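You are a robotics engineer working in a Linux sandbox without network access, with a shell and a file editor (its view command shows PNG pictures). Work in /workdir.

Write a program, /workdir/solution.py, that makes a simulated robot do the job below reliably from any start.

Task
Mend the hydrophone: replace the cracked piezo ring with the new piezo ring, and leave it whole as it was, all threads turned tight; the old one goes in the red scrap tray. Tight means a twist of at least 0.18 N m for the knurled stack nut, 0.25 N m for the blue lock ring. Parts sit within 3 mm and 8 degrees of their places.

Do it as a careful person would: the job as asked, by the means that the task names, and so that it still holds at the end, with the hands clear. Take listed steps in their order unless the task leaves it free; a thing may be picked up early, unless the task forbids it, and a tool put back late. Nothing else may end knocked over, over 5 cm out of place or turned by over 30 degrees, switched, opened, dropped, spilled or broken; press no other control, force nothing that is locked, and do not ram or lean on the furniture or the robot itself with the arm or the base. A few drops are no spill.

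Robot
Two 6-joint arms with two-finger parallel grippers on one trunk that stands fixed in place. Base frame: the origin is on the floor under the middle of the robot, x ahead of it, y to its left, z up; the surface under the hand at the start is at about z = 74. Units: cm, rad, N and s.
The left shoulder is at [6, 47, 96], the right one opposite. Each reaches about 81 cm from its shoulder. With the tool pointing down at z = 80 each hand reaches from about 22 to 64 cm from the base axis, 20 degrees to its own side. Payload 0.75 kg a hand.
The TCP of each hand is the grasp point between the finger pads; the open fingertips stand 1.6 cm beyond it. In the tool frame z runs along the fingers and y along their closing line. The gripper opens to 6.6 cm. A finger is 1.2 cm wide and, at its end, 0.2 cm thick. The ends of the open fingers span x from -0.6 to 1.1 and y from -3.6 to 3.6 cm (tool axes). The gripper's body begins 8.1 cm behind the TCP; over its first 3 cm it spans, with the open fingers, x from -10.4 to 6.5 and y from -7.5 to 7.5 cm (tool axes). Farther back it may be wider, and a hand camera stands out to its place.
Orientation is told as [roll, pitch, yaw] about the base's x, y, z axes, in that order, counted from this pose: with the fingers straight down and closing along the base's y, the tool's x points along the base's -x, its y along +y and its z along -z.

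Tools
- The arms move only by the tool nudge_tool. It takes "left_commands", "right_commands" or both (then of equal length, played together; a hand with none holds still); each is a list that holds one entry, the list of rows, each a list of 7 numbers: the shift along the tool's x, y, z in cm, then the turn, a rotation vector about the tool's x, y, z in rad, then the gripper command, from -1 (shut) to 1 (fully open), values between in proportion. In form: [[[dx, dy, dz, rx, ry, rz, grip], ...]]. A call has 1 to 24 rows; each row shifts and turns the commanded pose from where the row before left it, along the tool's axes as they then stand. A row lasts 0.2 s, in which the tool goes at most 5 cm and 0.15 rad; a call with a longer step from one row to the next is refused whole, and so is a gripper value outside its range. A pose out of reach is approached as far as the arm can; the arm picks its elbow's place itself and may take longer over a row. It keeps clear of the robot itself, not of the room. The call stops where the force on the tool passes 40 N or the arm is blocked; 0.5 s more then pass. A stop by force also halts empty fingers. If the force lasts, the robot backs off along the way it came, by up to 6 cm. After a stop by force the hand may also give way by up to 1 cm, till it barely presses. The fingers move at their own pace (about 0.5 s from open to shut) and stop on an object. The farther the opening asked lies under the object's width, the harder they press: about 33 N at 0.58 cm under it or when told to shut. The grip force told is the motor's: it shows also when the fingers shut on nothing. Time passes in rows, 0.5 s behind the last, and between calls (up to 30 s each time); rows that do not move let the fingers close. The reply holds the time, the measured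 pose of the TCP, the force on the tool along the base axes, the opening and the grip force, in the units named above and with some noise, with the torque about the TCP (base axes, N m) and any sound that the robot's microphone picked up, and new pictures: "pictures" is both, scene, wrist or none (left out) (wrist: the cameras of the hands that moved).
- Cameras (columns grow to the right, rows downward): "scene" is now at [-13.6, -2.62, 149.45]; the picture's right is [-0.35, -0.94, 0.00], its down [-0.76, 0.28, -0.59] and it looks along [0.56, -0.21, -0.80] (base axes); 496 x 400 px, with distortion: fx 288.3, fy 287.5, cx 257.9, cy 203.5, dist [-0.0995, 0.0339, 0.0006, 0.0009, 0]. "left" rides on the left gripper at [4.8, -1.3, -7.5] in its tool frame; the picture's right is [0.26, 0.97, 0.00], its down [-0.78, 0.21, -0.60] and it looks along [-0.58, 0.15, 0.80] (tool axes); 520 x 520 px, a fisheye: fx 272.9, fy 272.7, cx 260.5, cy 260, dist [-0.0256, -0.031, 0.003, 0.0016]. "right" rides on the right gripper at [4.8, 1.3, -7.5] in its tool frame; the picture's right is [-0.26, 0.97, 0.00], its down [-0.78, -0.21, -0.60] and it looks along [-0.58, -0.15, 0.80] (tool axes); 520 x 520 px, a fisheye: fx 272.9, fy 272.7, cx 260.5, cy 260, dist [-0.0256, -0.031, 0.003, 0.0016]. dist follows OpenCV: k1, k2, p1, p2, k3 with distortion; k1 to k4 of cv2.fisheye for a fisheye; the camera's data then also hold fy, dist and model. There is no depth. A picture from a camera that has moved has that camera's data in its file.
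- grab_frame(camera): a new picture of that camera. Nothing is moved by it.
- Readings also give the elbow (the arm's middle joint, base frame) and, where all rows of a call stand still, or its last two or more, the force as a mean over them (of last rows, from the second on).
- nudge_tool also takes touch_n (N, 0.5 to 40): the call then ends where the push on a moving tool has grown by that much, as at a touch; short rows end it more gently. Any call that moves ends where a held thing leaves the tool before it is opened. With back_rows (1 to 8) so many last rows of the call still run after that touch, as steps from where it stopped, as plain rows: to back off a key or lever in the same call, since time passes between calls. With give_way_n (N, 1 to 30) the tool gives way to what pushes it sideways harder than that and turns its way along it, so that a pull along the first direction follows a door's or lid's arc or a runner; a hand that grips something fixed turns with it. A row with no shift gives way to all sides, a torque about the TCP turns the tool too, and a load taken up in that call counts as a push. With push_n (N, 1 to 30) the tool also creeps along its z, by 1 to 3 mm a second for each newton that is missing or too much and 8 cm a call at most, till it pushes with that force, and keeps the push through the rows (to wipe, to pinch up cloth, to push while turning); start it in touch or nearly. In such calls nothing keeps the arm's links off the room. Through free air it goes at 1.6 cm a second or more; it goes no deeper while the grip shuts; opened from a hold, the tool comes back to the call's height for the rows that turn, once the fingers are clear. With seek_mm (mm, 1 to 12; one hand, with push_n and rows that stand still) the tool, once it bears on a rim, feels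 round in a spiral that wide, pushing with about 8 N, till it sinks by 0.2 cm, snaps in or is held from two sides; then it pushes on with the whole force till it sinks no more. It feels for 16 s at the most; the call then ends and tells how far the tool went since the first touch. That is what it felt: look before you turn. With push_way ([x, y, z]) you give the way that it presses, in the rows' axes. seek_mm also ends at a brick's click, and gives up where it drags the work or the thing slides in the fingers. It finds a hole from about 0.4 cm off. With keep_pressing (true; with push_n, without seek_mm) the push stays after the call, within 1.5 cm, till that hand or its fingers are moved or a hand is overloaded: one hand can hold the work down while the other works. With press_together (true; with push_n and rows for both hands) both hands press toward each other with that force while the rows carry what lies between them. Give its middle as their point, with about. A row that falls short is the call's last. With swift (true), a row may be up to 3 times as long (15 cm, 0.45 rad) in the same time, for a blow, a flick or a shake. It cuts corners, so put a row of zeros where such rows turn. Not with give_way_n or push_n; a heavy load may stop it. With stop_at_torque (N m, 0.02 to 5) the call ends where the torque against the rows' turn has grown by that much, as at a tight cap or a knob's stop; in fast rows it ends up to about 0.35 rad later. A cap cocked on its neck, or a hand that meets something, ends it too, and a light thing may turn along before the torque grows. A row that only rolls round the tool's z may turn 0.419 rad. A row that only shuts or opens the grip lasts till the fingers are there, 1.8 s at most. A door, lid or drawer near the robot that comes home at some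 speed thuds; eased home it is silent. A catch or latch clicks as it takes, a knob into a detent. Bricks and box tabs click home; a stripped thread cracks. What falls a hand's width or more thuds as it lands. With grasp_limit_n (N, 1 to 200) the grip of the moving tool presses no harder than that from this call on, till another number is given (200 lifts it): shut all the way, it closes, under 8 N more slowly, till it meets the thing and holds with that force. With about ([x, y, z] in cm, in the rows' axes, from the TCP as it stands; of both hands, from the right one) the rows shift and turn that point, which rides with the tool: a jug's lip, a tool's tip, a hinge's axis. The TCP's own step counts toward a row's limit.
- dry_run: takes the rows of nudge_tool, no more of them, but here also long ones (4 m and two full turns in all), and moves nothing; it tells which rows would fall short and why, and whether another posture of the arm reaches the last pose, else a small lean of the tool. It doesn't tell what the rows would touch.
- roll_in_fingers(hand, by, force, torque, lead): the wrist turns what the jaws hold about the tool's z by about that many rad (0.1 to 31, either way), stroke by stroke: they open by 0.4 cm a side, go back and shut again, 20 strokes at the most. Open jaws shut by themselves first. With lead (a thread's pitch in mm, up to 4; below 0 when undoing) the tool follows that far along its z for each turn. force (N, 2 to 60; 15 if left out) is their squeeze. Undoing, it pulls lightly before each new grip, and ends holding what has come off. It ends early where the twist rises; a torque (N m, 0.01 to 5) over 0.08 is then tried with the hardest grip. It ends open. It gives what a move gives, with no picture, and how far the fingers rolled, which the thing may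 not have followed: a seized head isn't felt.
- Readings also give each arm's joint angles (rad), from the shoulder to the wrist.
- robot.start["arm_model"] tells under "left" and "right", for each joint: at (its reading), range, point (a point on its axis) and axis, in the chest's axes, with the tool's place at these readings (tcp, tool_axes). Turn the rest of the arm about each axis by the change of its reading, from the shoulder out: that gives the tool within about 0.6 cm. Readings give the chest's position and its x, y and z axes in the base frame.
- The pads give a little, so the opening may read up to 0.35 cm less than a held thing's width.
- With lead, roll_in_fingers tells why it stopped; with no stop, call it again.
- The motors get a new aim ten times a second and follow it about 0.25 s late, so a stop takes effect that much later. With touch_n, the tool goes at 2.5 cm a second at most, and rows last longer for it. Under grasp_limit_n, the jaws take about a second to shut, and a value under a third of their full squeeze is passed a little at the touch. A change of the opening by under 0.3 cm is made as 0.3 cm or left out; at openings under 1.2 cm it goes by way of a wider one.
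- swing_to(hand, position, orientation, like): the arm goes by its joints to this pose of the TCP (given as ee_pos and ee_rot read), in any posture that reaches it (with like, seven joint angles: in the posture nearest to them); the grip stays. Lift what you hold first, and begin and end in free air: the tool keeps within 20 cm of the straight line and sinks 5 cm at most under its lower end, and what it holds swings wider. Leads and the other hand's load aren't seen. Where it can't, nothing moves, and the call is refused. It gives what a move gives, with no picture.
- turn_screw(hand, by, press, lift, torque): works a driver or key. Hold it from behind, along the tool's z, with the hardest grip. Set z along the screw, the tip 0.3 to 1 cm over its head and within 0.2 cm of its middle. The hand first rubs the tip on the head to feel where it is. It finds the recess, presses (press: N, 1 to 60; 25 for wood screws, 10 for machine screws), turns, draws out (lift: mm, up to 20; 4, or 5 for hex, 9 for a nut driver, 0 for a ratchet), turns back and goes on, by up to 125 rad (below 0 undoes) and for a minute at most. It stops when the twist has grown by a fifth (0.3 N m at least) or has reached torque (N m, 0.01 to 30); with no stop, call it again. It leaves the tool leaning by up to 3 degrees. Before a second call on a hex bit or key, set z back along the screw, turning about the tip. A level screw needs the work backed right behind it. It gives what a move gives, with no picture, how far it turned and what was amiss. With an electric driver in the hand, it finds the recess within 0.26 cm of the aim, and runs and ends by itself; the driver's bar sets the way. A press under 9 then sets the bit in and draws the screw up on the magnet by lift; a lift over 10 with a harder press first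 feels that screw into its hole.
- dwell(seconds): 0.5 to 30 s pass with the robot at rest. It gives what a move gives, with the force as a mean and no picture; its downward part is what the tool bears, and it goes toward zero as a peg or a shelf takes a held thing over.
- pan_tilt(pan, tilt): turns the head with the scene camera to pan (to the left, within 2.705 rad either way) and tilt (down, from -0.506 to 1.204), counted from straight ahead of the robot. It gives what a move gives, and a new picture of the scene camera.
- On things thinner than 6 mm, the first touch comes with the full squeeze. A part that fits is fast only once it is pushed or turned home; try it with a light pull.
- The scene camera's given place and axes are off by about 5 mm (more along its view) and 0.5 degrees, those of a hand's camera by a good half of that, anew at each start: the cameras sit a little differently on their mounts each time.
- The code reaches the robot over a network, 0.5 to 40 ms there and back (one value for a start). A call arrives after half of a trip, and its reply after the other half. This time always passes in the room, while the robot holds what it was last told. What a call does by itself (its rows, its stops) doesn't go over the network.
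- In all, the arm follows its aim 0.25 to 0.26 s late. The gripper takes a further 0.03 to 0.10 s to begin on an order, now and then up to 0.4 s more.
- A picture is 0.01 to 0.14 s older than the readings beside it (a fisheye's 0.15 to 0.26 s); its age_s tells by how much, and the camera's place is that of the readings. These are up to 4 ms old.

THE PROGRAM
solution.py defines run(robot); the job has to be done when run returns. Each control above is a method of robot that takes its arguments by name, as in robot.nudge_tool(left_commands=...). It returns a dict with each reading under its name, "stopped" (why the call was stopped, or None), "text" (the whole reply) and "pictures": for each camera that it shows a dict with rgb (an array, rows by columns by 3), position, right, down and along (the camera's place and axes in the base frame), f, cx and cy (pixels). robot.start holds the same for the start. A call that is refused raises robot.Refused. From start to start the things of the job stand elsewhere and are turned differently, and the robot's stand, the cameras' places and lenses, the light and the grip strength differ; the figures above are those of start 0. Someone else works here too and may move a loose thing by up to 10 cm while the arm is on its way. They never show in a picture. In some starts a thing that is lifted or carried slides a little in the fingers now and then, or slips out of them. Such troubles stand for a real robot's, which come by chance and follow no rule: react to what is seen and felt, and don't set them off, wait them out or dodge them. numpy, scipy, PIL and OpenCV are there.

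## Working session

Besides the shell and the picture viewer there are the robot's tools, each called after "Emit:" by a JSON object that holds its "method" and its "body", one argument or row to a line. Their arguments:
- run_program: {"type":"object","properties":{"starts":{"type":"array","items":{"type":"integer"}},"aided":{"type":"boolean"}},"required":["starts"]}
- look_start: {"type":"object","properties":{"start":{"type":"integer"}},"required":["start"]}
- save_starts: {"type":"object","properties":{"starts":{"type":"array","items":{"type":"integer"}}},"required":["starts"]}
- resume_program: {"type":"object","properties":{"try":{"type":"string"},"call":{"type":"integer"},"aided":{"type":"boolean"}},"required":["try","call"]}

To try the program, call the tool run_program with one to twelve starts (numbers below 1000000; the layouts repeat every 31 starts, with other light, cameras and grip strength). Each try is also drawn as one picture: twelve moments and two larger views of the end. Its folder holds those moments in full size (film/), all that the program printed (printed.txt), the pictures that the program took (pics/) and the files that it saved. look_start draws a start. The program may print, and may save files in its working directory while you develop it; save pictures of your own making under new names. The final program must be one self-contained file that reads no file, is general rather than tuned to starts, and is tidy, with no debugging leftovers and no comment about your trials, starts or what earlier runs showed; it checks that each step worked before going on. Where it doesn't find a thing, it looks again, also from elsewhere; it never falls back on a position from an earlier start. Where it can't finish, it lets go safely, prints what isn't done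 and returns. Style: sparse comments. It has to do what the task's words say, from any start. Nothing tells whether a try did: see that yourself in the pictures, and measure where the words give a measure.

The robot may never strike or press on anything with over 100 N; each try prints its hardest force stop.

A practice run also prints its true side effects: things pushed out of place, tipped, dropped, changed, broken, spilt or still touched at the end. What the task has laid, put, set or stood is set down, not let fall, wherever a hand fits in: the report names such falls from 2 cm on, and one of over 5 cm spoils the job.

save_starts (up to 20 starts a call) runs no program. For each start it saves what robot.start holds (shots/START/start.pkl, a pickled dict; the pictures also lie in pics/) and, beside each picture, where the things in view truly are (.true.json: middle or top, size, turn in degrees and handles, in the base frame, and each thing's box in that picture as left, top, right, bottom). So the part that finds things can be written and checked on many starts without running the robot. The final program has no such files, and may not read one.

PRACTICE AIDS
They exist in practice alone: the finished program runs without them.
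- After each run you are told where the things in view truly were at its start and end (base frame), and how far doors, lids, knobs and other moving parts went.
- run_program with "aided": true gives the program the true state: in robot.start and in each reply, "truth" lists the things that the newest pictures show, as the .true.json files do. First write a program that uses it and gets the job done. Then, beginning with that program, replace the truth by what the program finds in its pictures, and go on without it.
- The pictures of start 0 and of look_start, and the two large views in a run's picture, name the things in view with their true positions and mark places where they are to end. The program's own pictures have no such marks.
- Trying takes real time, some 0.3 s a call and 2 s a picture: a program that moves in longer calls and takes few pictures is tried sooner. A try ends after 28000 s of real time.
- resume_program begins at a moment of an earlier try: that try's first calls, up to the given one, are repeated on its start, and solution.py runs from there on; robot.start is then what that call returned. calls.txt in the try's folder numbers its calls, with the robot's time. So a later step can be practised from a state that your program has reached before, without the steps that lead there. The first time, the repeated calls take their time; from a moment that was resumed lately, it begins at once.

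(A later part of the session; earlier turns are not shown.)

```bash
cd /workdir; cat src/h_plan* src/i_part* src/j_job*
```

```text
LEANS = rad([0, 8, 15, 22, 29, 35, 42, 50])
HOLD_LEAN = rad(46)
CRUISE = TABLE + 15
HAND_OPENING, HOLD_OPENING = 4.4, 3.3
# The room to spare, and the holder's angle to the line from its shoulder, that are tried in turn.
HOLD_CHOICES = [(2., 36), (1.5, 36), (1., 36), (1., 48), (1., 24), (0.6, 36), (1., 60), (0.6, 48), (0.6, 24), (0.6, 60)]
Plan = namedtuple('Plan', 'worker holder mover station heading route spots margin')


def best_pose(arm, p, lean, blocks, opening):
    """The clearance and the orientation of the roomiest way to stand at p with this lean."""
    swings = rad(np.arange(-150, 151, 7.5))
    poses = np.array([tool(arm.facing(p) + swing, lean) for swing in swings])
    room = clearance(*hand_balls(p, poses, opening), blocks)
    for i in np.argsort((0.1 + lean) * np.abs(swings) - np.minimum(room, 2)):
        if room[i] > 0 and arm.reaches(p, poses[i], CRUISE + p[2] - TABLE):
            return room[i], poses[i]
    return -1., None


def best_poses(arms, points, blocks, opening=HAND_OPENING):
    """The arm, and an orientation for each point, to take a thing from one to the next with the same lean."""
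    best = (0., None, None)
    for arm in arms:
        for lean in LEANS:
            if max(gap(p, arm.kin.shoulder) for p in points) < 58 + 22 * np.sin(lean):
                rooms, poses = zip(*[best_pose(arm, p, lean, blocks, opening) for p in points])
                if min(rooms) > 1.2:
                    return arm, poses
                if min(rooms) > best[0] + 0.1 * bool(best[1]):
                    best = min(rooms), arm, poses
    return best[1:]


def hold_pose(foot, way, back=0.):
    """Where the holder pinches the cable gland, which points at it."""
    R = flipped(way, HOLD_LEAN)
    return foot - 3.5 * heading(way) + 1.75 * UP - back * R[:, 2], R


def drag_route(arm, start, goal, blocks, margin=1.):
    """The shortest way for the hydrophone, straight or with one bend, that keeps its gland off the blocks."""
    bends = (start + goal) / 2 + np.array([(x, y, 0) for x in range(-14, 15, 2) for y in range(-14, 15, 2)])
    bends = bends[norm((bends - arm.kin.shoulder)[:, :2], axis=1) < max(64, gap(start, arm.kin.shoulder))]
    room = clearance(np.r_[np.linspace(start, bends, 12), np.linspace(bends, goal, 12)].swapaxes(0, 1), 4.2, blocks)
    bends = bends[room > min(margin, clearance(start[None], 4.2, blocks) - 0.1)]
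    return len(bends) and [start, min(bends, key=lambda p: gap(p, start) ** 2 + gap(p, goal) ** 2), goal]


def parking(worker, station, way, mat, blocks, margin, edge):
    """Places for two tall and six small parts that the upright hand can get at, or None."""
    places = np.array([at((x, y), TABLE) for x in np.arange(26, 53, 1.25) for y in np.arange(-46, 30, 1.25)])
    places = places[over_mat(mat, places, edge) & (norm(places - station, axis=1) < 26)
                    & (unit(places - station + 1e-6) @ heading(way) > -0.6)]
    places = places[clearance(places[:, None], 3, blocks) > margin]
    distance = norm((places - worker.kin.shoulder)[:, :2], axis=1)
    poses = np.array([tool(worker.facing(station) + swing) for swing in rad(np.arange(-135, 136, 22.5))])
    balls = hand_balls(places[:, None] + 0.3 * UP, poses, HAND_OPENING)
    room = clearance(*balls, blocks)
    for way_out in np.arange(8) * np.pi / 4:
        free, spots = room, []
        for radius, height, apart in [(2.9, 7.8, 7.), (1.9, 7., 6.)] + [(1.4, 1.4, 4.5 + margin / 2)] * 6:
            usable = np.flatnonzero((free.max(1) > margin) & (distance > 33) & (distance < 56 - (height > 2)))
            if not len(usable):
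                break
            spots.append(places[usable[np.argmax(places[usable] @ heading(way_out + 0.2))]])
            free = np.minimum(free, clearance(*balls, [post(spots[-1], radius, TABLE + height)]))
            free = np.where(norm(places - spots[-1], axis=1, keepdims=True) < apart, -1, free)
        else:
            return spots
    return None


def make_plan(arms, mat, foot, tray, ring):
    """Choose the arms' roles, where the hydrophone is worked on, and where its parts are laid out."""
    fixed = surroundings(mat) + [tray_block(tray)]
    loose = [tray_block(tray), post(ring, 1.4, TABLE + 1.4), box(0, mat.front, -70, 70, TABLE + 1)]
    stations = np.array([at((x, y), TABLE) for x in np.arange(29, 54) for y in np.arange(-34, 24)])
    picker, poses = best_poses(arms, [ring + 0.4 * UP], surroundings(mat, ring[0] + 3) + tray_walls(tray))
    if not picker:
        raise Trouble('the new piezo ring is out of reach')
    picking, choices = hand_balls(ring + 0.4 * UP, poses[0], HAND_OPENING), []
    for station in stations[over_mat(mat, stations, 4.5)]:
        worker, holder = sorted(arms, key=lambda arm: gap(station, arm.kin.shoulder))
        stretch = {arm: max(gap(p, arm.kin.shoulder) for p in (foot, station)) for arm in arms}
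        mover = min(arms, key=lambda arm: stretch[arm] + 4 * (arm is holder))
        if 40 < gap(station, worker.kin.shoulder) < 54.5 and gap(station, holder.kin.shoulder) < 72:
            cramped = station[0] > 50 or gap(station, holder.kin.shoulder) > 69
            cramped += clearance(*picking, body_blocks(station)) < 1
            cost = gap(station, foot) + max(0, stretch[mover] - 57) + 10 * cramped
            choices += [(cost, worker, holder, mover, station)] * int(stretch[mover] < 67)
    for margin, swing in HOLD_CHOICES:
        for _, worker, holder, mover, station in sorted(choices, key=lambda choice: choice[0]):
            route = clearance(station[None], 4.2, loose) > margin and drag_route(mover, foot, station, loose, margin / 2)
            for way in holder.facing(station) + rad([swing, -swing]) if route else ():
                hand = [hold_pose(station, way + turn, back) for turn in (-0.1, 0.1) for back in (0, 4)]
                if min(clearance(*hand_balls(p, R, HOLD_OPENING), fixed) for p, R in hand) < margin / 2:
                    continue
                if np.cos(way - worker.facing(station)) > 0.7 or not all(holder.reaches(p, R) for p, R in hand):
                    continue
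                blocks = fixed + body_blocks(station) + [loose[1]] + hand_blocks(*hold_pose(station, way), 1.2)
                spots_within = partial(parking, worker, station, way, mat, blocks, margin)
                if spots_within(2 + margin):
                    spots = next(filter(None, map(spots_within, (9, 7, 5.5, 2 + margin))))
                    return Plan(worker, holder, mover, station, way, route, spots, margin)
    raise Trouble('there is no room to work on the hydrophone')


STUD_TOP = 10.9
CAP_TOP = 11.8
# The level at which it is gripped when tight, pitch, turns, the widths that the jaws read on it, least twist in N m.
Thread = namedtuple('Thread', 'level pitch turns widths twist')
NUT_THREAD = Thread(10.45, 0.1, 6., (2.2, 2.58), 0.18)
RING_THREAD = Thread(4.6, 0.2, 3., (5.3, 5.9), 0.25)
CAP = Shape([(1.84, 0, 0, 6.52)], [(1.84, 0), (1.84, 6.52), (1.51, 7.)], [(1.84, 0, 6.52)], 7.)
CAGE = Shape([(2.117, 1.9, 5.9, 7.8)], [(2.117, 7.8), (1.898, 7.8)], [(2.117, 5.9, 7.8)], 7.8)


def disc(radius, height):
    rims = [(radius, height), (radius, 0), (0.31, height)]
    return Shape([(radius, 0.31, 0, height)], rims, [(radius, 0, height)], height)


def stack_top(stack):
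    return stack[-1].seat + stack[-1].height if stack else 5.5


def flange(stack):
    """The top of the body, which the discs of this stack hide in part."""
    return Shape([(2.44, 0, 0, 4.8), (1.45, 0, 4.8, stack_top(stack))], [(2.44, 4.8)], [], 4.8)


class Part:
    """Its seat is its height on the hydrophone; the fingertips take it at depth under its top and read width."""

    def __init__(self, name, shape, seat, depth, width, force=200, thread=None):
        self.name, self.shape, self.seat, self.width = name, shape, seat, width
        self.force, self.thread, self.height, self.opening = force, thread, shape.top, width + 1.7
        self.grip = (shape.top - depth) * UP
        self.radius, self.skirt = (2.9, 0.6) if shape is CAGE else (shape.solids[0][0], 0.)
        self.foot = self.spot = self.hang = None
        self.undone, self.askew = 0., False

    def block(self):
        return post(self.foot, self.radius, TABLE + self.height)


def piezo(name, seat):
    return Part(name, disc(1.418, 1.4), seat, 0.95, 2.7, 20)


def hydrophone():
    """What sits on the body, from the bottom up. The blue lock ring comes off with the cage."""
    return [piezo('lower piezo ring', 5.5), Part('brass electrode', disc(1.385, 0.8), 6.9, 0.45, 2.7),
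            piezo('upper piezo ring', 7.7), Part('green insulator', disc(1.4, 1.), 9.1, 0.65, 2.7),
            Part('stack nut', disc(1.27, 0.9), 10.1, 0.55, 2.45, thread=NUT_THREAD),
            Part('black cap', CAP, 4.8, 2., 3.55), Part('yellow cage', CAGE, 4.8, 1.3, 4.15, thread=RING_THREAD)]


HEAD_LOOKS = [(0., 0.93), (-0.3, 0.85), (0.2, 1.05)]
# Looks at the cage for calibration: height over it, turn of the hand, distance in front of it.
FIRST_LOOKS = [(7, 0, 0), (7, 1.2, 0), (11, 0.5, 4), (8, -0.5, 3), (6, -1.2, 0)]
ROUND_LOOKS = [(4.5, -2.7, 0), (4.5, -1.35, 0), (10, -0.4, 3), (4.5, 0, 0), (4.5, 1.35, 0), (4.5, 2.7, 0)]
# The same for the holder: height, turn, distance, lean.
SIDE_LOOKS = [(8, 0, 9, 0.55), (4, 0.3, 7, 0.7), (4, -0.3, 7, 0.6), (6, 0.1, 12, 0.9), (3, 0, 6, 0.77)]


class Bench:
    """Where things are, and how the arms get about between them."""

    def __init__(self, robot):
        self.link = Link(robot)
        self.arms = [Arm(self.link, side) for side in ('left', 'right')]
        self.stack, self.new = hydrophone(), piezo('new piezo ring', None)
        self.lying, self.lost = [], {}
        self.mat = self.tray = self.foot = self.gland = self.worker = self.holder = self.way = self.parallax = None
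        self.holding = False

    def things(self, but=None):
        blocks = body_blocks(self.foot, self.gland, self.stack) + tray_walls(self.tray)
        if self.holding:
            blocks += hand_blocks(*hold_pose(self.foot, self.way), 1.2)
        return blocks + [part.block() for part in self.lying if part is not but]

    def blocks(self, back=0., but=None):
        """All that is in the way. Where a part lies beside the mat, the kits evidently begin further out."""
        y = but.foot[1] if but else 0.
        mat = Mat(self.mat.front, min(self.mat.right, y + 1), max(self.mat.left, y + 0.5))
        return surroundings(mat, back) + self.things(but)

    def rise(self, arm):
        if arm.p[2] < CRUISE - 0.7:
            arm.follow(arm.ascent(CRUISE))

    def go_home(self, arm):
        arm.go(at((30, 40 * np.sign(arm.kin.shoulder[1])), TABLE + 28), tool(0), CRUISE)

    def go(self, arm, p, R, level=CRUISE, haste=1.):
        """The other arm makes way, unless it holds the hydrophone."""
        for other in self.arms:
            if other is not arm and not (self.holding and other is self.holder):
                self.go_home(other)
        arm.go(p, R, level, haste)

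    def unhold(self):
        if self.holding:
            arm = self.holder
            self.go_home(self.worker)
            arm.relax()
            arm.open(HOLD_OPENING)
            arm.shift(arm.p - 4.5 * arm.R[:, 2], step=1.5)
            self.holding = False
            self.go_home(arm)

    def nearest_arm(self, point):
        free = [arm for arm in self.arms if not (self.holding and arm is self.holder)]
        return min(free, key=lambda arm: gap(arm.kin.shoulder, point) + 25 * (not arm.sights))

    def look_at(self, point, height=17.):
        """A view of a place on the bench, from as nearly above it as an arm gets."""
        arm = self.nearest_arm(point)
        for lean in rad(np.arange(0, 61, 10)):
            R = tool(arm.facing(point), lean)
            p = at(point, TABLE) - height / np.cos(lean) * R[:, 2]
            path = np.linspace(at(arm.p, p[2]), p, 12)
            if self.holding and clearance(*hand_balls(path, R, OPENING), self.blocks()).min() < 1.5:
                continue
            if arm.reaches(p, R):
                self.rise(arm)
                arm.opening = OPENING
                self.go(arm, p, R, p[2] if self.holding else CRUISE)
                return arm.look()
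        return None

    def circling(self):
        """Views down on the hydrophone from all round, the first from the holder's side."""
        arm = self.worker
        for yaw in self.way + rad([0, 90, -90, 180]) if arm else ():
            p, R = self.foot + (WHOLE.top + 3) * UP - 2 * heading(yaw), tool(yaw)
            if arm.reaches(p, R):
                arm.opening = OPENING
                self.go(arm, p, R)
                yield arm.look()

    def searching(self, *hints):
        """Views of these places, then round the hydrophone, then of the whole mat."""
        places = [at((x, y), TABLE) for x in (38, 56) for y in np.linspace(self.mat.right + 9, self.mat.left - 9, 3)]
        if self.holding:
            yield from filter(None, map(self.look_at, hints))
            self.unhold()
        yield from filter(None, map(self.look_at, hints))
        yield from self.circling()
        yield from filter(None, map(self.look_at, sorted(places, key=lambda place: gap(place, hints[0]))))

    def survey(self):
        """The mat, the hydrophone and the tray, roughly, from the head; gives that view."""
        for arm in self.arms:
            self.go_home(arm)
        for pan, tilt in HEAD_LOOKS:
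            view = View(self.link.call('pan_tilt', pan=pan, tilt=tilt)['pictures']['scene'])
            mat = find_mat(view)
            foot, tray = (find_cage(view, mat), find_tray(view, mat)) if mat else (None, None)
            if foot is not None and tray:
                self.mat, self.foot, self.tray = mat, foot, tray
                return view
        raise Trouble('the hydrophone and the scrap tray are not both in sight')

    def see_tray(self):
        for view in self.searching(self.tray.middle, self.tray.middle):
            tray = find_tray(view, self.mat)
            if tray and gap(tray.middle, self.tray.middle) < 3.5:
                self.tray = tray
                return
            self.tray = tray or self.tray
        raise Trouble('the scrap tray is not in sight')

    def spot_in(self, view, part, places, least=0.45):
        """The foot of a part that stands at one of these places, or None."""
        fits = [locate(view, part.shape, place, 1.3 + part.height / 5, 0.8) for place in places]
        fits = [fit for fit in fits if fit and fit.score > least
                and clearance(fit.foot[None], 0.8, self.things(part)[1:]) > 0]
        fit = max(fits, key=lambda fit: fit.score, default=None)
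        return fit and at(standing(view, part.shape, fit, TABLE), TABLE)

    def strays(self, view, part, near, within):
        """Places in a view where a part may have got to, the nearest first."""
        places = find_strays(view, self.mat, self.things(part), part is self.new, 2.4 if part.height < 2 else 5., 8.)
        return sorted([place for place in places if gap(place, near) < within][:8], key=partial(gap, near))

    def inspect(self, part, place):
        """Look closely at a place; gives the part's fit if it lies there, upright or on its side."""
        view = self.look_at(place, 15.)
        if not view:
            return None
        foot = self.spot_in(view, part, [place], 0.55)
        if foot is not None:
            return Fit(foot, UP, 1.)
        return None if part.shape is CAGE else locate_toppled(view, part.shape, place, 1.3 + part.height / 5)

    def seek(self, part):
        """The fit of a part that has got away. It may be half hidden by the hydrophone."""
        close = [self.foot + (3.2 + part.radius) * heading(a) for a in np.arange(10) * TURN / 10]
        for view in self.searching(self.lost[part]):
            places = self.strays(view, part, self.lost[part], 24)
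            places.sort(key=lambda place: self.spot_in(view, part, [place]) is None)
            for place in places[:3]:
                fit = self.inspect(part, place)
                if fit:
                    return fit
            foot = self.spot_in(view, part, close) if gap(view.p, self.foot) < 15 else None
            if foot is not None:
                return Fit(foot, UP, 1.)
        raise Trouble(f'the {part.name} is not in sight')

    def notice_moved(self, view, load):
        """True if a lying part that should show in the view, past the hand's load, is found elsewhere in it."""
        for part in self.lying:
            foot, top = part.foot, part.foot + part.height * UP
            sight = np.linspace(top, view.p, 60)
            rim = top + part.radius * np.array([heading(a) for a in range(7)])
            if view.sees(rim).all() and norm(sight - load, axis=1).min() > 3.5:
                if clearance(sight, 0.7, self.things(part)) > 0 and not locate(view, part.shape, foot, 1., 0.8):
                    found = self.spot_in(view, part, self.strays(view, part, foot, 15), 0.55)
                    if found is not None and gap(found, foot) > 1.5:
                        part.foot = found
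                        return True
        return False

    def calibrate(self, arm, poses):
        """Look at the cage from these poses and fit the arm to what it saw; gives the hydrophone's foot, or None."""
        views, foot, before, arm.opening = [], None, arm.offset, OPENING
        for p, R in poses:
            self.go(arm, p, R)
            views.append(arm.look())
        if arm.mount_score < 0.8:
            fit_mount(arm, views)
        arm.sights.append([])
        for wide in (True, False, False):
            arm.sights[-1] = []
            for view in map(arm.posed, views):
                guess = find_cage(view, self.mat) if wide else foot
                fit = guess is not None and locate(view, WHOLE, guess, *((3, 1.6, 0.14) if wide else (0.8, 0.6, 0.04)))
                if fit:
                    arm.sights[-1].append((view.motors, (fit.foot + WHOLE.top * fit.axis - view.p) @ view.R))
            if len(arm.sights[-1]) < 3:
                break
            foot, misses = fit_joints(arm)
            if not wide and (misses < 2).sum() >= max(4, len(views) - 1):
                return foot, [arm.posed(view) for view in views]
        arm.sights.pop()
        arm.offset = before
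        return None, views

    def top_poses(self, arm, looks):
        facing = arm.facing(self.foot)
        for height, turn, distance in looks:
            p, R = self.foot + (WHOLE.top + height) * UP - distance * heading(facing + turn), tool(facing + turn)
            nearer = (p - back * heading(facing) for back in range(40))
            yield next(p for p in nearer if arm.reaches(p, R)), R

    def calibrate_from_above(self, arm, looks):
        for _ in range(3):
            foot, views = self.calibrate(arm, self.top_poses(arm, looks))
            if foot is not None:
                self.foot = foot
                return views
            tray = self.tray
            self.survey()
            self.tray = tray
        raise Trouble('the hydrophone could not be measured')

    def side_poses(self):
        poses = [(self.foot + (WHOLE.top + height) * UP - distance * heading(self.way + turn),
                  flipped(self.way + turn, lean)) for height, turn, distance, lean in SIDE_LOOKS]
        return [(p, R) for p, R in poses
                if self.holder.reaches(p, R) and clearance(*hand_balls(p, R, OPENING), self.blocks()) > 2]

    def see_hydrophone(self, view):
        """Renew the place of the hydrophone, whatever is left on it, from a view."""
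        tall = self.stack and self.stack[-1].height > 2
        shape, seat = (self.stack[-1].shape, self.stack[-1].seat) if tall else (flange(self.stack), 0.)
        fit = locate(view, shape, self.foot + seat * UP, 2.5, 0.5)
        if not fit or fit.score < 0.45:
            raise Trouble('the hydrophone is not where it was')
        self.foot = at(standing(view, shape, fit, TABLE + seat), TABLE)

    def see_gland(self):
        """The way that the cable gland points, or None."""
        for view in self.circling():
            self.see_hydrophone(view)
            gland = find_gland([view], self.foot)
            if gland is not None:
                return gland
        return None

    def calibrate_holder(self):
        """Fit the holder to looks from above and from its side, and turn its frame into line with the worker's."""
        arm = self.holder
        if not arm.sights:
            self.calibrate(arm, self.top_poses(arm, FIRST_LOOKS))
        foot = self.calibrate(arm, self.side_poses())[0]
        if foot is None or gap(foot, self.foot) > 4.5:
            raise Trouble('the holding hand could not measure the hydrophone')
        turn = arm.facing(self.foot) - arm.facing(foot)
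        arm.offset[0] += turn * arm.kin.axes[0][2]
        self.parallax = arm.kin.shoulder + rotation(turn * UP) @ (foot - arm.kin.shoulder) - self.foot

    def find_all(self):
        scene = self.survey()
        hints = find_strays(scene, self.mat, body_blocks(self.foot) + [tray_block(self.tray)], True)
        self.calibrate_from_above(self.nearest_arm(self.foot), FIRST_LOOKS)
        self.see_tray()
        for view in self.searching(*hints[:3], self.foot):
            places = find_strays(view, self.mat, body_blocks(self.foot) + [tray_block(self.tray)], True)[:5]
            self.new.foot = self.spot_in(view, self.new, [place for place in places if gap(place, view.p) < 45])
            if self.new.foot is not None:
                break
        else:
            raise Trouble('the new piezo ring is not in sight')
        self.lying = [self.new]
```

```bash
cd /workdir; cat src/k_job* src/l_job*
```

```text
GLAND_WIDTHS = (0.98, 1.7)
BODY_WIDTHS = (4.6, 5.5)
# Ways to take a toppled part: heading toward its top (1) or its foot (-1), and the lean to pick it up and put it down.
TIPS = [(-1, 50, -40), (1, -45, 45), *[(way, lean, lean) for lean in (0, 20, -20, 40, -40) for way in (-1, 1)]]


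class Handling(Bench):
    """Moving the whole hydrophone and loose parts."""

    def __init__(self, robot):
        super().__init__(robot)
        self.plan = self.origin = self.first_gland = self.held = None

    def take_body(self, arm, R):
        """Take the hydrophone by its lock ring or its bare body; gives the way from its foot to the fingertips."""
        whole = self.stack and self.stack[-1].shape is CAGE
        level, widths = (RING_THREAD.level, RING_THREAD.widths) if whole else (3.5, BODY_WIDTHS)
        arm.opening = OPENING
        self.go(arm, self.foot + (WHOLE.top + 3.5) * UP, R)
        self.see_hydrophone(arm.look())
        p = self.foot + level * UP + 0.3 * R[:, 2] * [1, 1, 0]
        arm.settle(p + 8.5 * UP, R, 0.4)
        arm.shift(p + 1.5 * UP, R, 2.)
        arm.settle(p, R, 0.3, tries=3)
        if not arm.grip(200, *widths):
            raise Trouble('the hydrophone could not be gripped')
        return p - self.foot

    def let_body_go(self, arm, hold):
        self.foot = at(arm.p - hold, TABLE)
        arm.relax()
        arm.open()
        self.rise(arm)

    def drag(self, arm, route):
        blocks = surroundings(self.mat, max(p[0] for p in route) + 5)
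        points = [at(p, TABLE + RING_THREAD.level) for p in route]
        choices = [tool(arm.facing(route[1]) + swing, lean) for lean in LEANS for swing in rad([0, 20, -20, 40, -40])]
        R = next((R for R in choices if clearance(*hand_balls(points, R, OPENING), blocks).min() > 0.5
                  and all(arm.reaches(p, R, CRUISE + 1.5) for p in points)), None)
        if R is None:
            raise Trouble('the hydrophone is out of reach')
        hold = self.take_body(arm, R)
        way = arm.line(route[1] + hold, R, 0.6)
        arm.follow(way + arm.line(route[2] + hold, R, 0.6, way[-1]))
        self.let_body_go(arm, hold)

    def swivel(self, by):
        arm, yaw = self.worker, self.worker.facing(self.foot) - by / 2
        hold = self.take_body(arm, tool(yaw))
        arm.follow(arm.orbit(self.foot + hold, yaw, by, 0.13))
        self.let_body_go(arm, hold)

    def choose_station(self):
        while True:
            self.plan = make_plan(self.arms, self.mat, self.foot, self.tray, self.new.foot)
            self.worker, self.holder, self.way = self.plan.worker, self.plan.holder, self.plan.heading
            if self.plan.mover.sights:
                break
            self.calibrate_from_above(self.plan.mover, FIRST_LOOKS)
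        self.origin = self.foot if self.origin is None else self.origin
        for part, spot in zip([*self.stack[::-1], self.new], self.plan.spots):
            part.spot = spot

    def align(self, gland, shift, turn):
        """Slide and turn the hydrophone till it stands as planned, within this shift and turn."""
        station, wanted = self.plan.station, self.plan.heading + np.pi
        for _ in range(4):
            if gap(self.foot, station) > shift:
                self.drag(self.worker, np.linspace(self.foot, station, 3))
            elif gland is not None and abs(wrap(wanted - gland)) > turn:
                self.swivel(wrap(wanted - gland))
            else:
                break
            gland, shift = self.see_gland(), max(shift, 1.7)
        if gland is None or abs(wrap(wanted - gland)) > turn + 0.06 or gap(self.foot, station) > shift + 0.3:
            raise Trouble('the hydrophone does not stand as planned')
        self.gland, self.way = gland, wrap(gland + np.pi)

    def bring_to_station(self):
        """Slide the hydrophone to where both hands reach it, with its cable gland toward the holder."""
        arm = self.worker
        if gap(self.foot, self.plan.station) > 0.7:
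            self.drag(self.plan.mover, self.plan.route)
        looks = ROUND_LOOKS if arm.sights else FIRST_LOOKS[1:] + ROUND_LOOKS
        gland = find_gland(self.calibrate_from_above(arm, looks), self.foot)
        self.first_gland = gland if self.first_gland is None else self.first_gland
        self.align(gland, 1.3, 0.09)
        self.calibrate_holder()

    def stage(self, part, room):
        """Bring a part over if the working hand could not get it while the other one holds the hydrophone."""
        holder = hand_blocks(*hold_pose(self.foot, self.way), HOLD_OPENING)
        blocks = self.blocks(part.foot[0] + 3, part) + holder
        if best_pose(self.worker, part.foot + part.grip, 0., blocks, part.opening)[0] < room:
            self.carry(part)

    def put_back(self):
        """Return the hydrophone to where it stood."""
        if abs(wrap(self.first_gland - self.gland)) > 0.25:
            self.swivel(wrap(self.first_gland - self.gland))
            self.gland = self.first_gland
        route = drag_route(self.plan.mover, self.foot, self.origin, [tray_block(self.tray)], 0.3)
        if route and gap(self.foot, self.origin) > 2:
            self.drag(self.plan.mover, route)

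    def in_the_way(self, part):
        """True if a part lies where the hydrophone or the holding hand belongs."""
        station = self.plan.station
        if gap(self.foot, station) > 2.2 and gap(part.foot, station) < 4.2 + part.radius:
            return True
        return clearance(*hand_balls(*hold_pose(self.foot, self.way), HOLD_OPENING), [part.block()]) < 1

    def hold(self):
        """Pinch the cable gland, so that the body can neither turn nor lift."""
        if self.holder.width < GLAND_WIDTHS[0]:
            self.unhold()
        for _ in range(4):
            if self.holding:
                return
            for part in self.lying[:]:
                if self.in_the_way(part):
                    self.carry(part)
            self.align(self.see_gland(), 2.2, 0.25)
            self.pinch()
        if not self.holding:
            raise Trouble('the cable gland could not be gripped')

    def pinch(self):
        arm, foot = self.holder, self.foot + self.parallax
        p, R = hold_pose(foot, self.way)
        arm.opening = HOLD_OPENING
        self.go(arm, p - 4.5 * R[:, 2], R)
        for slack in (0.3, 0.35, 0.5):
            arm.settle(p - 2 * R[:, 2], R, 0.2)
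            arm.settle(p, R, 0.25, tries=3)
            if norm(arm.p - p) < slack:
                self.holding = arm.grip(200, *GLAND_WIDTHS)
                break
        arm.least_width = -1.
        arm.relax()
        if not self.holding:
            arm.open(HOLD_OPENING)
            arm.shift(p - 4.5 * R[:, 2], R)

    def close_on(self, arm, part, p, R, top):
        """Come down past a level and shut the fingers at p; true if they then hold the part."""
        within = np.array([0.22, 0.22, 0.1 + 0.1 * min(part.height, 2)])
        for slack in (1, 1.3, 1.8):
            if slack > 1 or arm.p[2] > top:
                arm.settle(at(p, top + 0.6), R, 0.35, 2.5, tries=3)
            arm.settle(p, R, within, tries=3)
            if norm((arm.p - p) / within) < slack:
                break
        else:
            raise Trouble(f'the fingers do not come to rest at the {part.name}')
        if not arm.grip(part.force, part.width - 0.3, part.width + 0.3):
            arm.open(part.opening)
            return False
        part.hang, self.held = (part.foot - arm.p) @ arm.R * [1, 0, 1], (arm, part)
        return True

    def grasp(self, arm, part, R):
        """Shut the fingers on a part that has just been seen."""
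        p = part.foot + part.grip + 0.4 * R[:, 2] * [1, 1, 0]
        return self.close_on(arm, part, p, R, part.foot[2] + part.height)

    def let_go(self):
        arm, part = self.held
        arm.open(part.opening)
        self.held = None

    def pick(self, arm, part, R):
        """Take a lying part; false if it was not where it was thought to be."""
        arm.opening = part.opening
        for side in (2.2, 1.):
            self.go(arm, part.foot + (part.height + 3.5) * UP, R)
            view = arm.look()
            fit = locate(view, part.shape, part.foot, side, 0.8)
            if not fit:
                self.regain(part, part.foot)
                return False
            off, part.foot = norm(fit.foot - part.foot), standing(view, part.shape, fit, TABLE, 0.3)
            if off < 1.2:
                break
        self.notice_moved(view, part.foot)
        room = clearance(*hand_balls(part.foot + part.grip, R, part.opening), self.things(part))
        if room < -0.3 or not self.grasp(arm, part, R):
            return False
        self.lying.remove(part)
        return True

    def bring(self, foot, R):
        """Take the held part over everything else to where its foot is at this point."""
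        arm, part = self.held
        self.go(arm, foot - R @ part.hang, R, CRUISE - 0.5 - part.hang @ R[2], 0.6 if part.height > 2 else 1.)

    def lay(self, spot, R):
        arm, part = self.held
        p = spot - R @ part.hang
        self.bring(spot + (1.5 + part.skirt) * UP, R)
        arm.settle(p + (1.5 + part.skirt) * UP, R, 0.5)
        arm.shift(p - 0.3 * UP, R, 0.6)
        part.foot = at(arm.p + arm.R @ part.hang, spot[2])
        self.let_go()
        self.lying.append(part)

    def free_spot(self, part, room=1.3):
        """The part's own spot, or the nearest place that will do if something has got there."""
        blocks = self.blocks(but=part) + [tray_block(self.tray)] + hand_blocks(*hold_pose(self.foot, self.way), 1.2)
        blocks += [post(self.plan.station, 4.2, TABLE + 1)]
        places = part.spot + np.array([(x, y, 0) for x in range(-30, 31, 2) for y in range(-30, 31, 2)])
        places = places[over_mat(self.mat, places, 2) & (clearance(places[:, None], part.radius, blocks) > room)
                        & (norm((places - self.worker.kin.shoulder)[:, :2], axis=1) < 56.5)]
        for place in sorted(places, key=lambda place: gap(place, part.spot)):
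            if best_pose(self.worker, place + part.grip, 0., blocks, part.opening)[0] > 0.3:
                return place
        raise Trouble(f'there is no room for the {part.name}')

    def passage(self, part, *points):
        """An arm and its orientations to take a part between points, or (None, None)."""
        arms = [self.worker] if self.holding else [self.worker, self.holder]
        blocks = self.blocks(max(p[0] + (8 if p[2] > TABLE else 3) for p in points), part)
        return best_poses(arms, [p + part.grip for p in points], blocks, part.opening)

    def relay(self, part, spot):
        """A free place from which the other arm can take the part on."""
        places = np.array([at((x, y), TABLE) for x in np.arange(26, 52, 3.) for y in np.arange(-18, 19, 3.)])
        blocks = self.blocks(but=part) + [tray_block(self.tray)]
        places = places[over_mat(self.mat, places, 4) & (clearance(places[:, None], 3, blocks) > 1.5)]
        for place in sorted(places, key=lambda p: max(gap(p, arm.kin.shoulder) for arm in self.arms))[:40]:
            if self.passage(part, part.foot, place)[0] and self.passage(part, place, spot)[0]:
                return place
        raise Trouble(f'the {part.name} cannot be handed over')

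    def make_room(self, part):
        """Take away the tall thing that keeps the hands from a part."""
        for other in sorted(self.lying, key=lambda other: gap(other.foot, part.foot)):
            if other is not part and other.height > 2 and gap(other.foot, part.foot) < gap(self.foot, part.foot):
                self.carry(other, self.free_spot(other, 3.5))
                return
        if gap(self.foot, part.foot) > 12:
            raise Trouble(f'the {part.name} is out of reach')
        goals = self.foot + 4 * np.array([heading(bearing(self.foot - part.foot) + a) for a in np.linspace(-1, 1, 9)])
        blocks = [tray_block(self.tray)] + [other.block() for other in self.lying]
        self.drag(self.worker, np.linspace(self.foot, goals[np.argmax(clearance(goals[:, None], 4.2, blocks))], 3))

    def carry(self, part, spot=None):
        """Take a lying part to a spot, or else to a free one, by whichever arms get there."""
        for _ in range(8):
            goal = end = self.free_spot(part) if spot is None else spot
            arm, poses = self.passage(part, part.foot, goal)
            if not arm and self.holding:
                self.unhold()
                continue
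            if not arm and not self.passage(part, part.foot)[0]:
                self.make_room(part)
                continue
            if not arm:
                goal = self.relay(part, end)
                arm, poses = self.passage(part, part.foot, goal)
            if self.pick(arm, part, poses[0]):
                self.lay(goal, poses[1])
                if goal is end:
                    return
        raise Trouble(f'the {part.name} could not be moved')

    def see_toppled(self, arm, part, R):
        """Renew the middle of a toppled part, which stands in for its foot, from just above it."""
        arm.opening = part.opening
        self.go(arm, part.foot + (part.radius + 3) * UP, R)
        fit = locate_toppled(arm.look(), part.shape, part.foot, 1.8)
        if fit:
            part.foot = at(fit.foot + part.height / 2 * fit.axis, TABLE + part.radius)

    def lay_flat(self, part, axis):
        """Tip a disc off its rim with the shut fingers; false if no hand gets at it."""
        blocks = self.blocks(part.foot[0] + 4, part)
        for way in sorted((axis, -axis), key=lambda way: -clearance((part.foot + 2 * way)[None], 0, blocks)):
            start, push = 0.5 * part.radius * UP - 2.1 * way, 3.1 * way
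            at_the_end = [[x - push[0], y - push[1], *rest] for x, y, *rest in blocks]
            arm, poses = best_poses((self.worker, self.holder), [part.foot + start], blocks + at_the_end, 0.)
            if arm:
                self.see_toppled(arm, part, poses[0])
                arm.opening = 0.
                arm.settle(part.foot + start + 1.5 * UP, poses[0], 0.4)
                arm.settle(part.foot + start, poses[0], 0.25, tries=3)
                arm.shift(part.foot + start + push, poses[0], 0.3)
                self.rise(arm)
                return True
        return False

    def tipping(self, part, axis):
        """An arm, a spot and two orientations that tip a tall part up, or else lay it where that can be done."""
        def fits(place, yaw, lean):
            R = tool(yaw, rad(lean))
            p = at(place, part.foot[2]) + 0.6 * R[:, 2]
            return clearance(*hand_balls(p, R, part.opening), blocks) > 0 and arm.reaches(p, R, CRUISE + 3)

        blocks = self.blocks(part.foot[0] + 5, part)
        spots = np.array([at((x, y), TABLE) for x in np.arange(30, 52, 3.) for y in np.arange(-40, 30, 3.)])
        spots = spots[over_mat(self.mat, spots, 6)]
        room = np.minimum(clearance(spots[:, None], 0, blocks + [tray_block(self.tray)]), 9)
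        for (way, first, last), arm in product(TIPS, (self.worker, self.holder)):
            if fits(part.foot, bearing(way * axis), first):
                merit = room - 0.3 * np.abs(norm((spots - arm.kin.shoulder)[:, :2], axis=1) - 50)
                for spot, swing in product(spots[np.argsort(-merit)[:12]], rad([50, -50, 130, -130, 90, -90])):
                    yaw = arm.facing(spot) + swing
                    if fits(spot, yaw, last) and (first != last or fits(spot, yaw + (way > 0) * np.pi, TIPS[0][1])):
                        return arm, spot, tool(bearing(way * axis), rad(first)), tool(yaw, rad(last))
        return None, None, None, None

    def stand_up(self, part, axis):
        """Tip a tall part up, or get it nearer to that; false if no hand gets at it."""
        arm, spot, R, tipped = self.tipping(part, axis)
        if arm:
            self.see_toppled(arm, part, R)
            if self.close_on(arm, part, part.foot + 0.6 * R[:, 2], R, TABLE + 2 * part.radius):
                self.lying.remove(part)
                part.hang -= (part.height / 2 if tipped[2] @ (axis @ R) > 0.7 else part.radius) * tipped[2]
                self.lay(spot, tipped)
        return bool(arm)

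    def lose(self, part, place):
        self.stack, self.lying = ([other for other in parts if other is not part] for parts in (self.stack, self.lying))
        self.lost[part], part.askew = place, False

    def regain(self, part, place):
        """Find a part that has got away from a place, and set it right if it lies on its side."""
        for _ in range(6):
            self.lose(part, place)
            fit = self.seek(part)
            del self.lost[part]
            self.lying.append(part)
            if fit.axis[2] > 0.7:
                part.foot = fit.foot
                return
            part.foot = at(fit.foot + part.height / 2 * fit.axis, TABLE + part.radius)
            self.unhold()
            if not (self.stand_up if part.height > 2 else self.lay_flat)(part, unit(fit.axis * [1, 1, 0])):
                self.make_room(part)
            place = part.foot
        raise Trouble(f'the {part.name} lies on its side')

    def park(self, part):
        """Lay down the part that the upright working hand holds."""
        for _ in range(3):
            spot = self.free_spot(part)
            R = best_pose(self.worker, spot + part.grip, 0., self.blocks(), part.opening)[1]
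            if not self.lying:
                break
            self.bring(at(spot, CRUISE - 0.5), R)
            if not self.notice_moved(self.worker.look(), self.worker.p + R @ (part.hang + part.height / 2 * DOWN[2])):
                break
        self.lay(spot, R)

    def fetch(self, part):
        """Take a lying part in the upright working hand."""
        for _ in range(5):
            if not self.holding:
                self.stage(part, 0.1)
            self.hold()
            R = best_pose(self.worker, part.foot + part.grip, 0., self.blocks(but=part), part.opening)[1]
            if R is None:
                self.carry(part)
            elif self.pick(self.worker, part, R):
                return
        raise Trouble(f'the {part.name} could not be picked up')


class Turning(Handling):
    """Working the threads of the nut and the lock ring."""

    def __init__(self, robot):
        super().__init__(robot)
        self.idle_twists = [0.15]

    @property
    def square(self):
        """The yaw at which the working hand is clear of the holding one at any height."""
        ahead = self.worker.facing(self.foot)
        return ahead + wrap(self.way + np.pi - ahead)

    @property
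    def yaw(self):
        ahead = self.worker.facing(self.foot)
        return ahead + wrap(bearing(-self.worker.R[:, 0]) - ahead)

    def window(self, thread):
        middle, half = (self.square, 0.55) if thread is RING_THREAD else (self.worker.facing(self.foot), 2.5)
        return middle - half, middle + half

    def turn(self, part, way, **options):
        """Follow a way whose last stretch turns the part; true if it is stopped."""
        reply = self.worker.follow(way, may_stop='stop_at_torque' in options, **options)
        if self.holder.width < GLAND_WIDTHS[0]:
            raise Trouble('the cable gland slipped out of the holding hand')
        if not part.thread.widths[0] < self.worker.width < part.thread.widths[1]:
            raise Trouble(f'the {part.name} slipped while it was turned')
        return bool(reply['stopped'])

    def stroke(self, part, first, last, step, **options):
        """Take hold of a threaded part with the hand at one yaw and turn it to another; true if it is stopped."""
        arm, thread, yaw = self.worker, part.thread, self.yaw
        p = self.foot + (thread.level + thread.pitch * np.clip(part.undone, 0, thread.turns)) * UP
        arm.opening, arm.least_width = min(OPENING, thread.widths[1] + 1.2), -1.
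        if arm.p[2] > p[2] + 1:
            arm.settle(p + (2 if thread is RING_THREAD else 1.2) * UP, tool(yaw), 0.3, 2.)
            arm.settle(p, tool(yaw), 0.3, tries=3)
        starting = last < first and part.undone > thread.turns - 0.6
        back = arm.orbit(p, yaw, first - yaw, 0.42)
        forth = arm.orbit(p - 0.4 * starting * UP, first, last - first, step, thread.pitch * (last - first) / TURN,
                          back[-1])
        if thread is RING_THREAD and not options and norm(arm.p - p) < 0.45:
            stopped = self.turn(part, [*back, back[-1], 0., *forth], swift=True, grasp_limit_n=200)
        else:
            arm.follow(back, swift=True)
            arm.settle(p, tool(first), np.array([0.25, 0.25, 0.25 if part.undone > 2 else 0.17]), tries=3)
            if not arm.grip(200, *thread.widths):
                raise Trouble(f'the {part.name} could not be gripped to turn it')
            stopped = self.turn(part, forth, swift=step > 0.14, **options)
        part.undone += (self.yaw - first) / TURN
        return stopped

    def unscrew(self, part, turns):
        first, last = self.window(part.thread)
        count = int(np.ceil(turns * TURN / (last - first)))
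        for _ in range(count):
            self.stroke(part, last - turns * TURN / count, last, 0.13 if part.undone < 0.1 else 0.38)

    def twist(self, part):
        """Turn the gripped part on by little steps; true if it takes its twist on top of the wrist's friction."""
        arm, twists = self.worker, []
        p, yaw = arm.p, self.yaw
        for by in 0.03 * np.arange(1, 15):
            self.turn(part, arm.line(p, tool(yaw - by), 1.))
            twists = [*twists[-1:], arm.twist - np.median(self.idle_twists)]
            if len(twists) > 1 and min(twists) > part.thread.twist + 0.1 or by > 0.15 and max(twists) < 0.07:
                break
        part.undone += (self.yaw - yaw) / TURN
        return np.mean(twists) > part.thread.twist + 0.03

    def tighten(self, part):
        """Run the thread down till it is tight. One that is tight far too soon, or never, is askew."""
        last, first = self.window(part.thread)
        stops = 0
        while part.undone > -1.5 and stops < 4:
            near = part.undone < (first - last) / TURN + 0.2
            if not self.stroke(part, first, last, 0.13 if near else 0.33, stop_at_torque=0.1):
                self.idle_twists.append(self.worker.twist)
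            elif not self.twist(part):
                stops += 1
            elif part.undone > 1.3:
                break
            else:
                part.undone = 0.
                self.worker.open(min(OPENING, part.thread.widths[1] + 1.2))
                return
        part.undone, part.askew = 0., True
        raise Trouble(f'the {part.name} does not get tight where it should')
```

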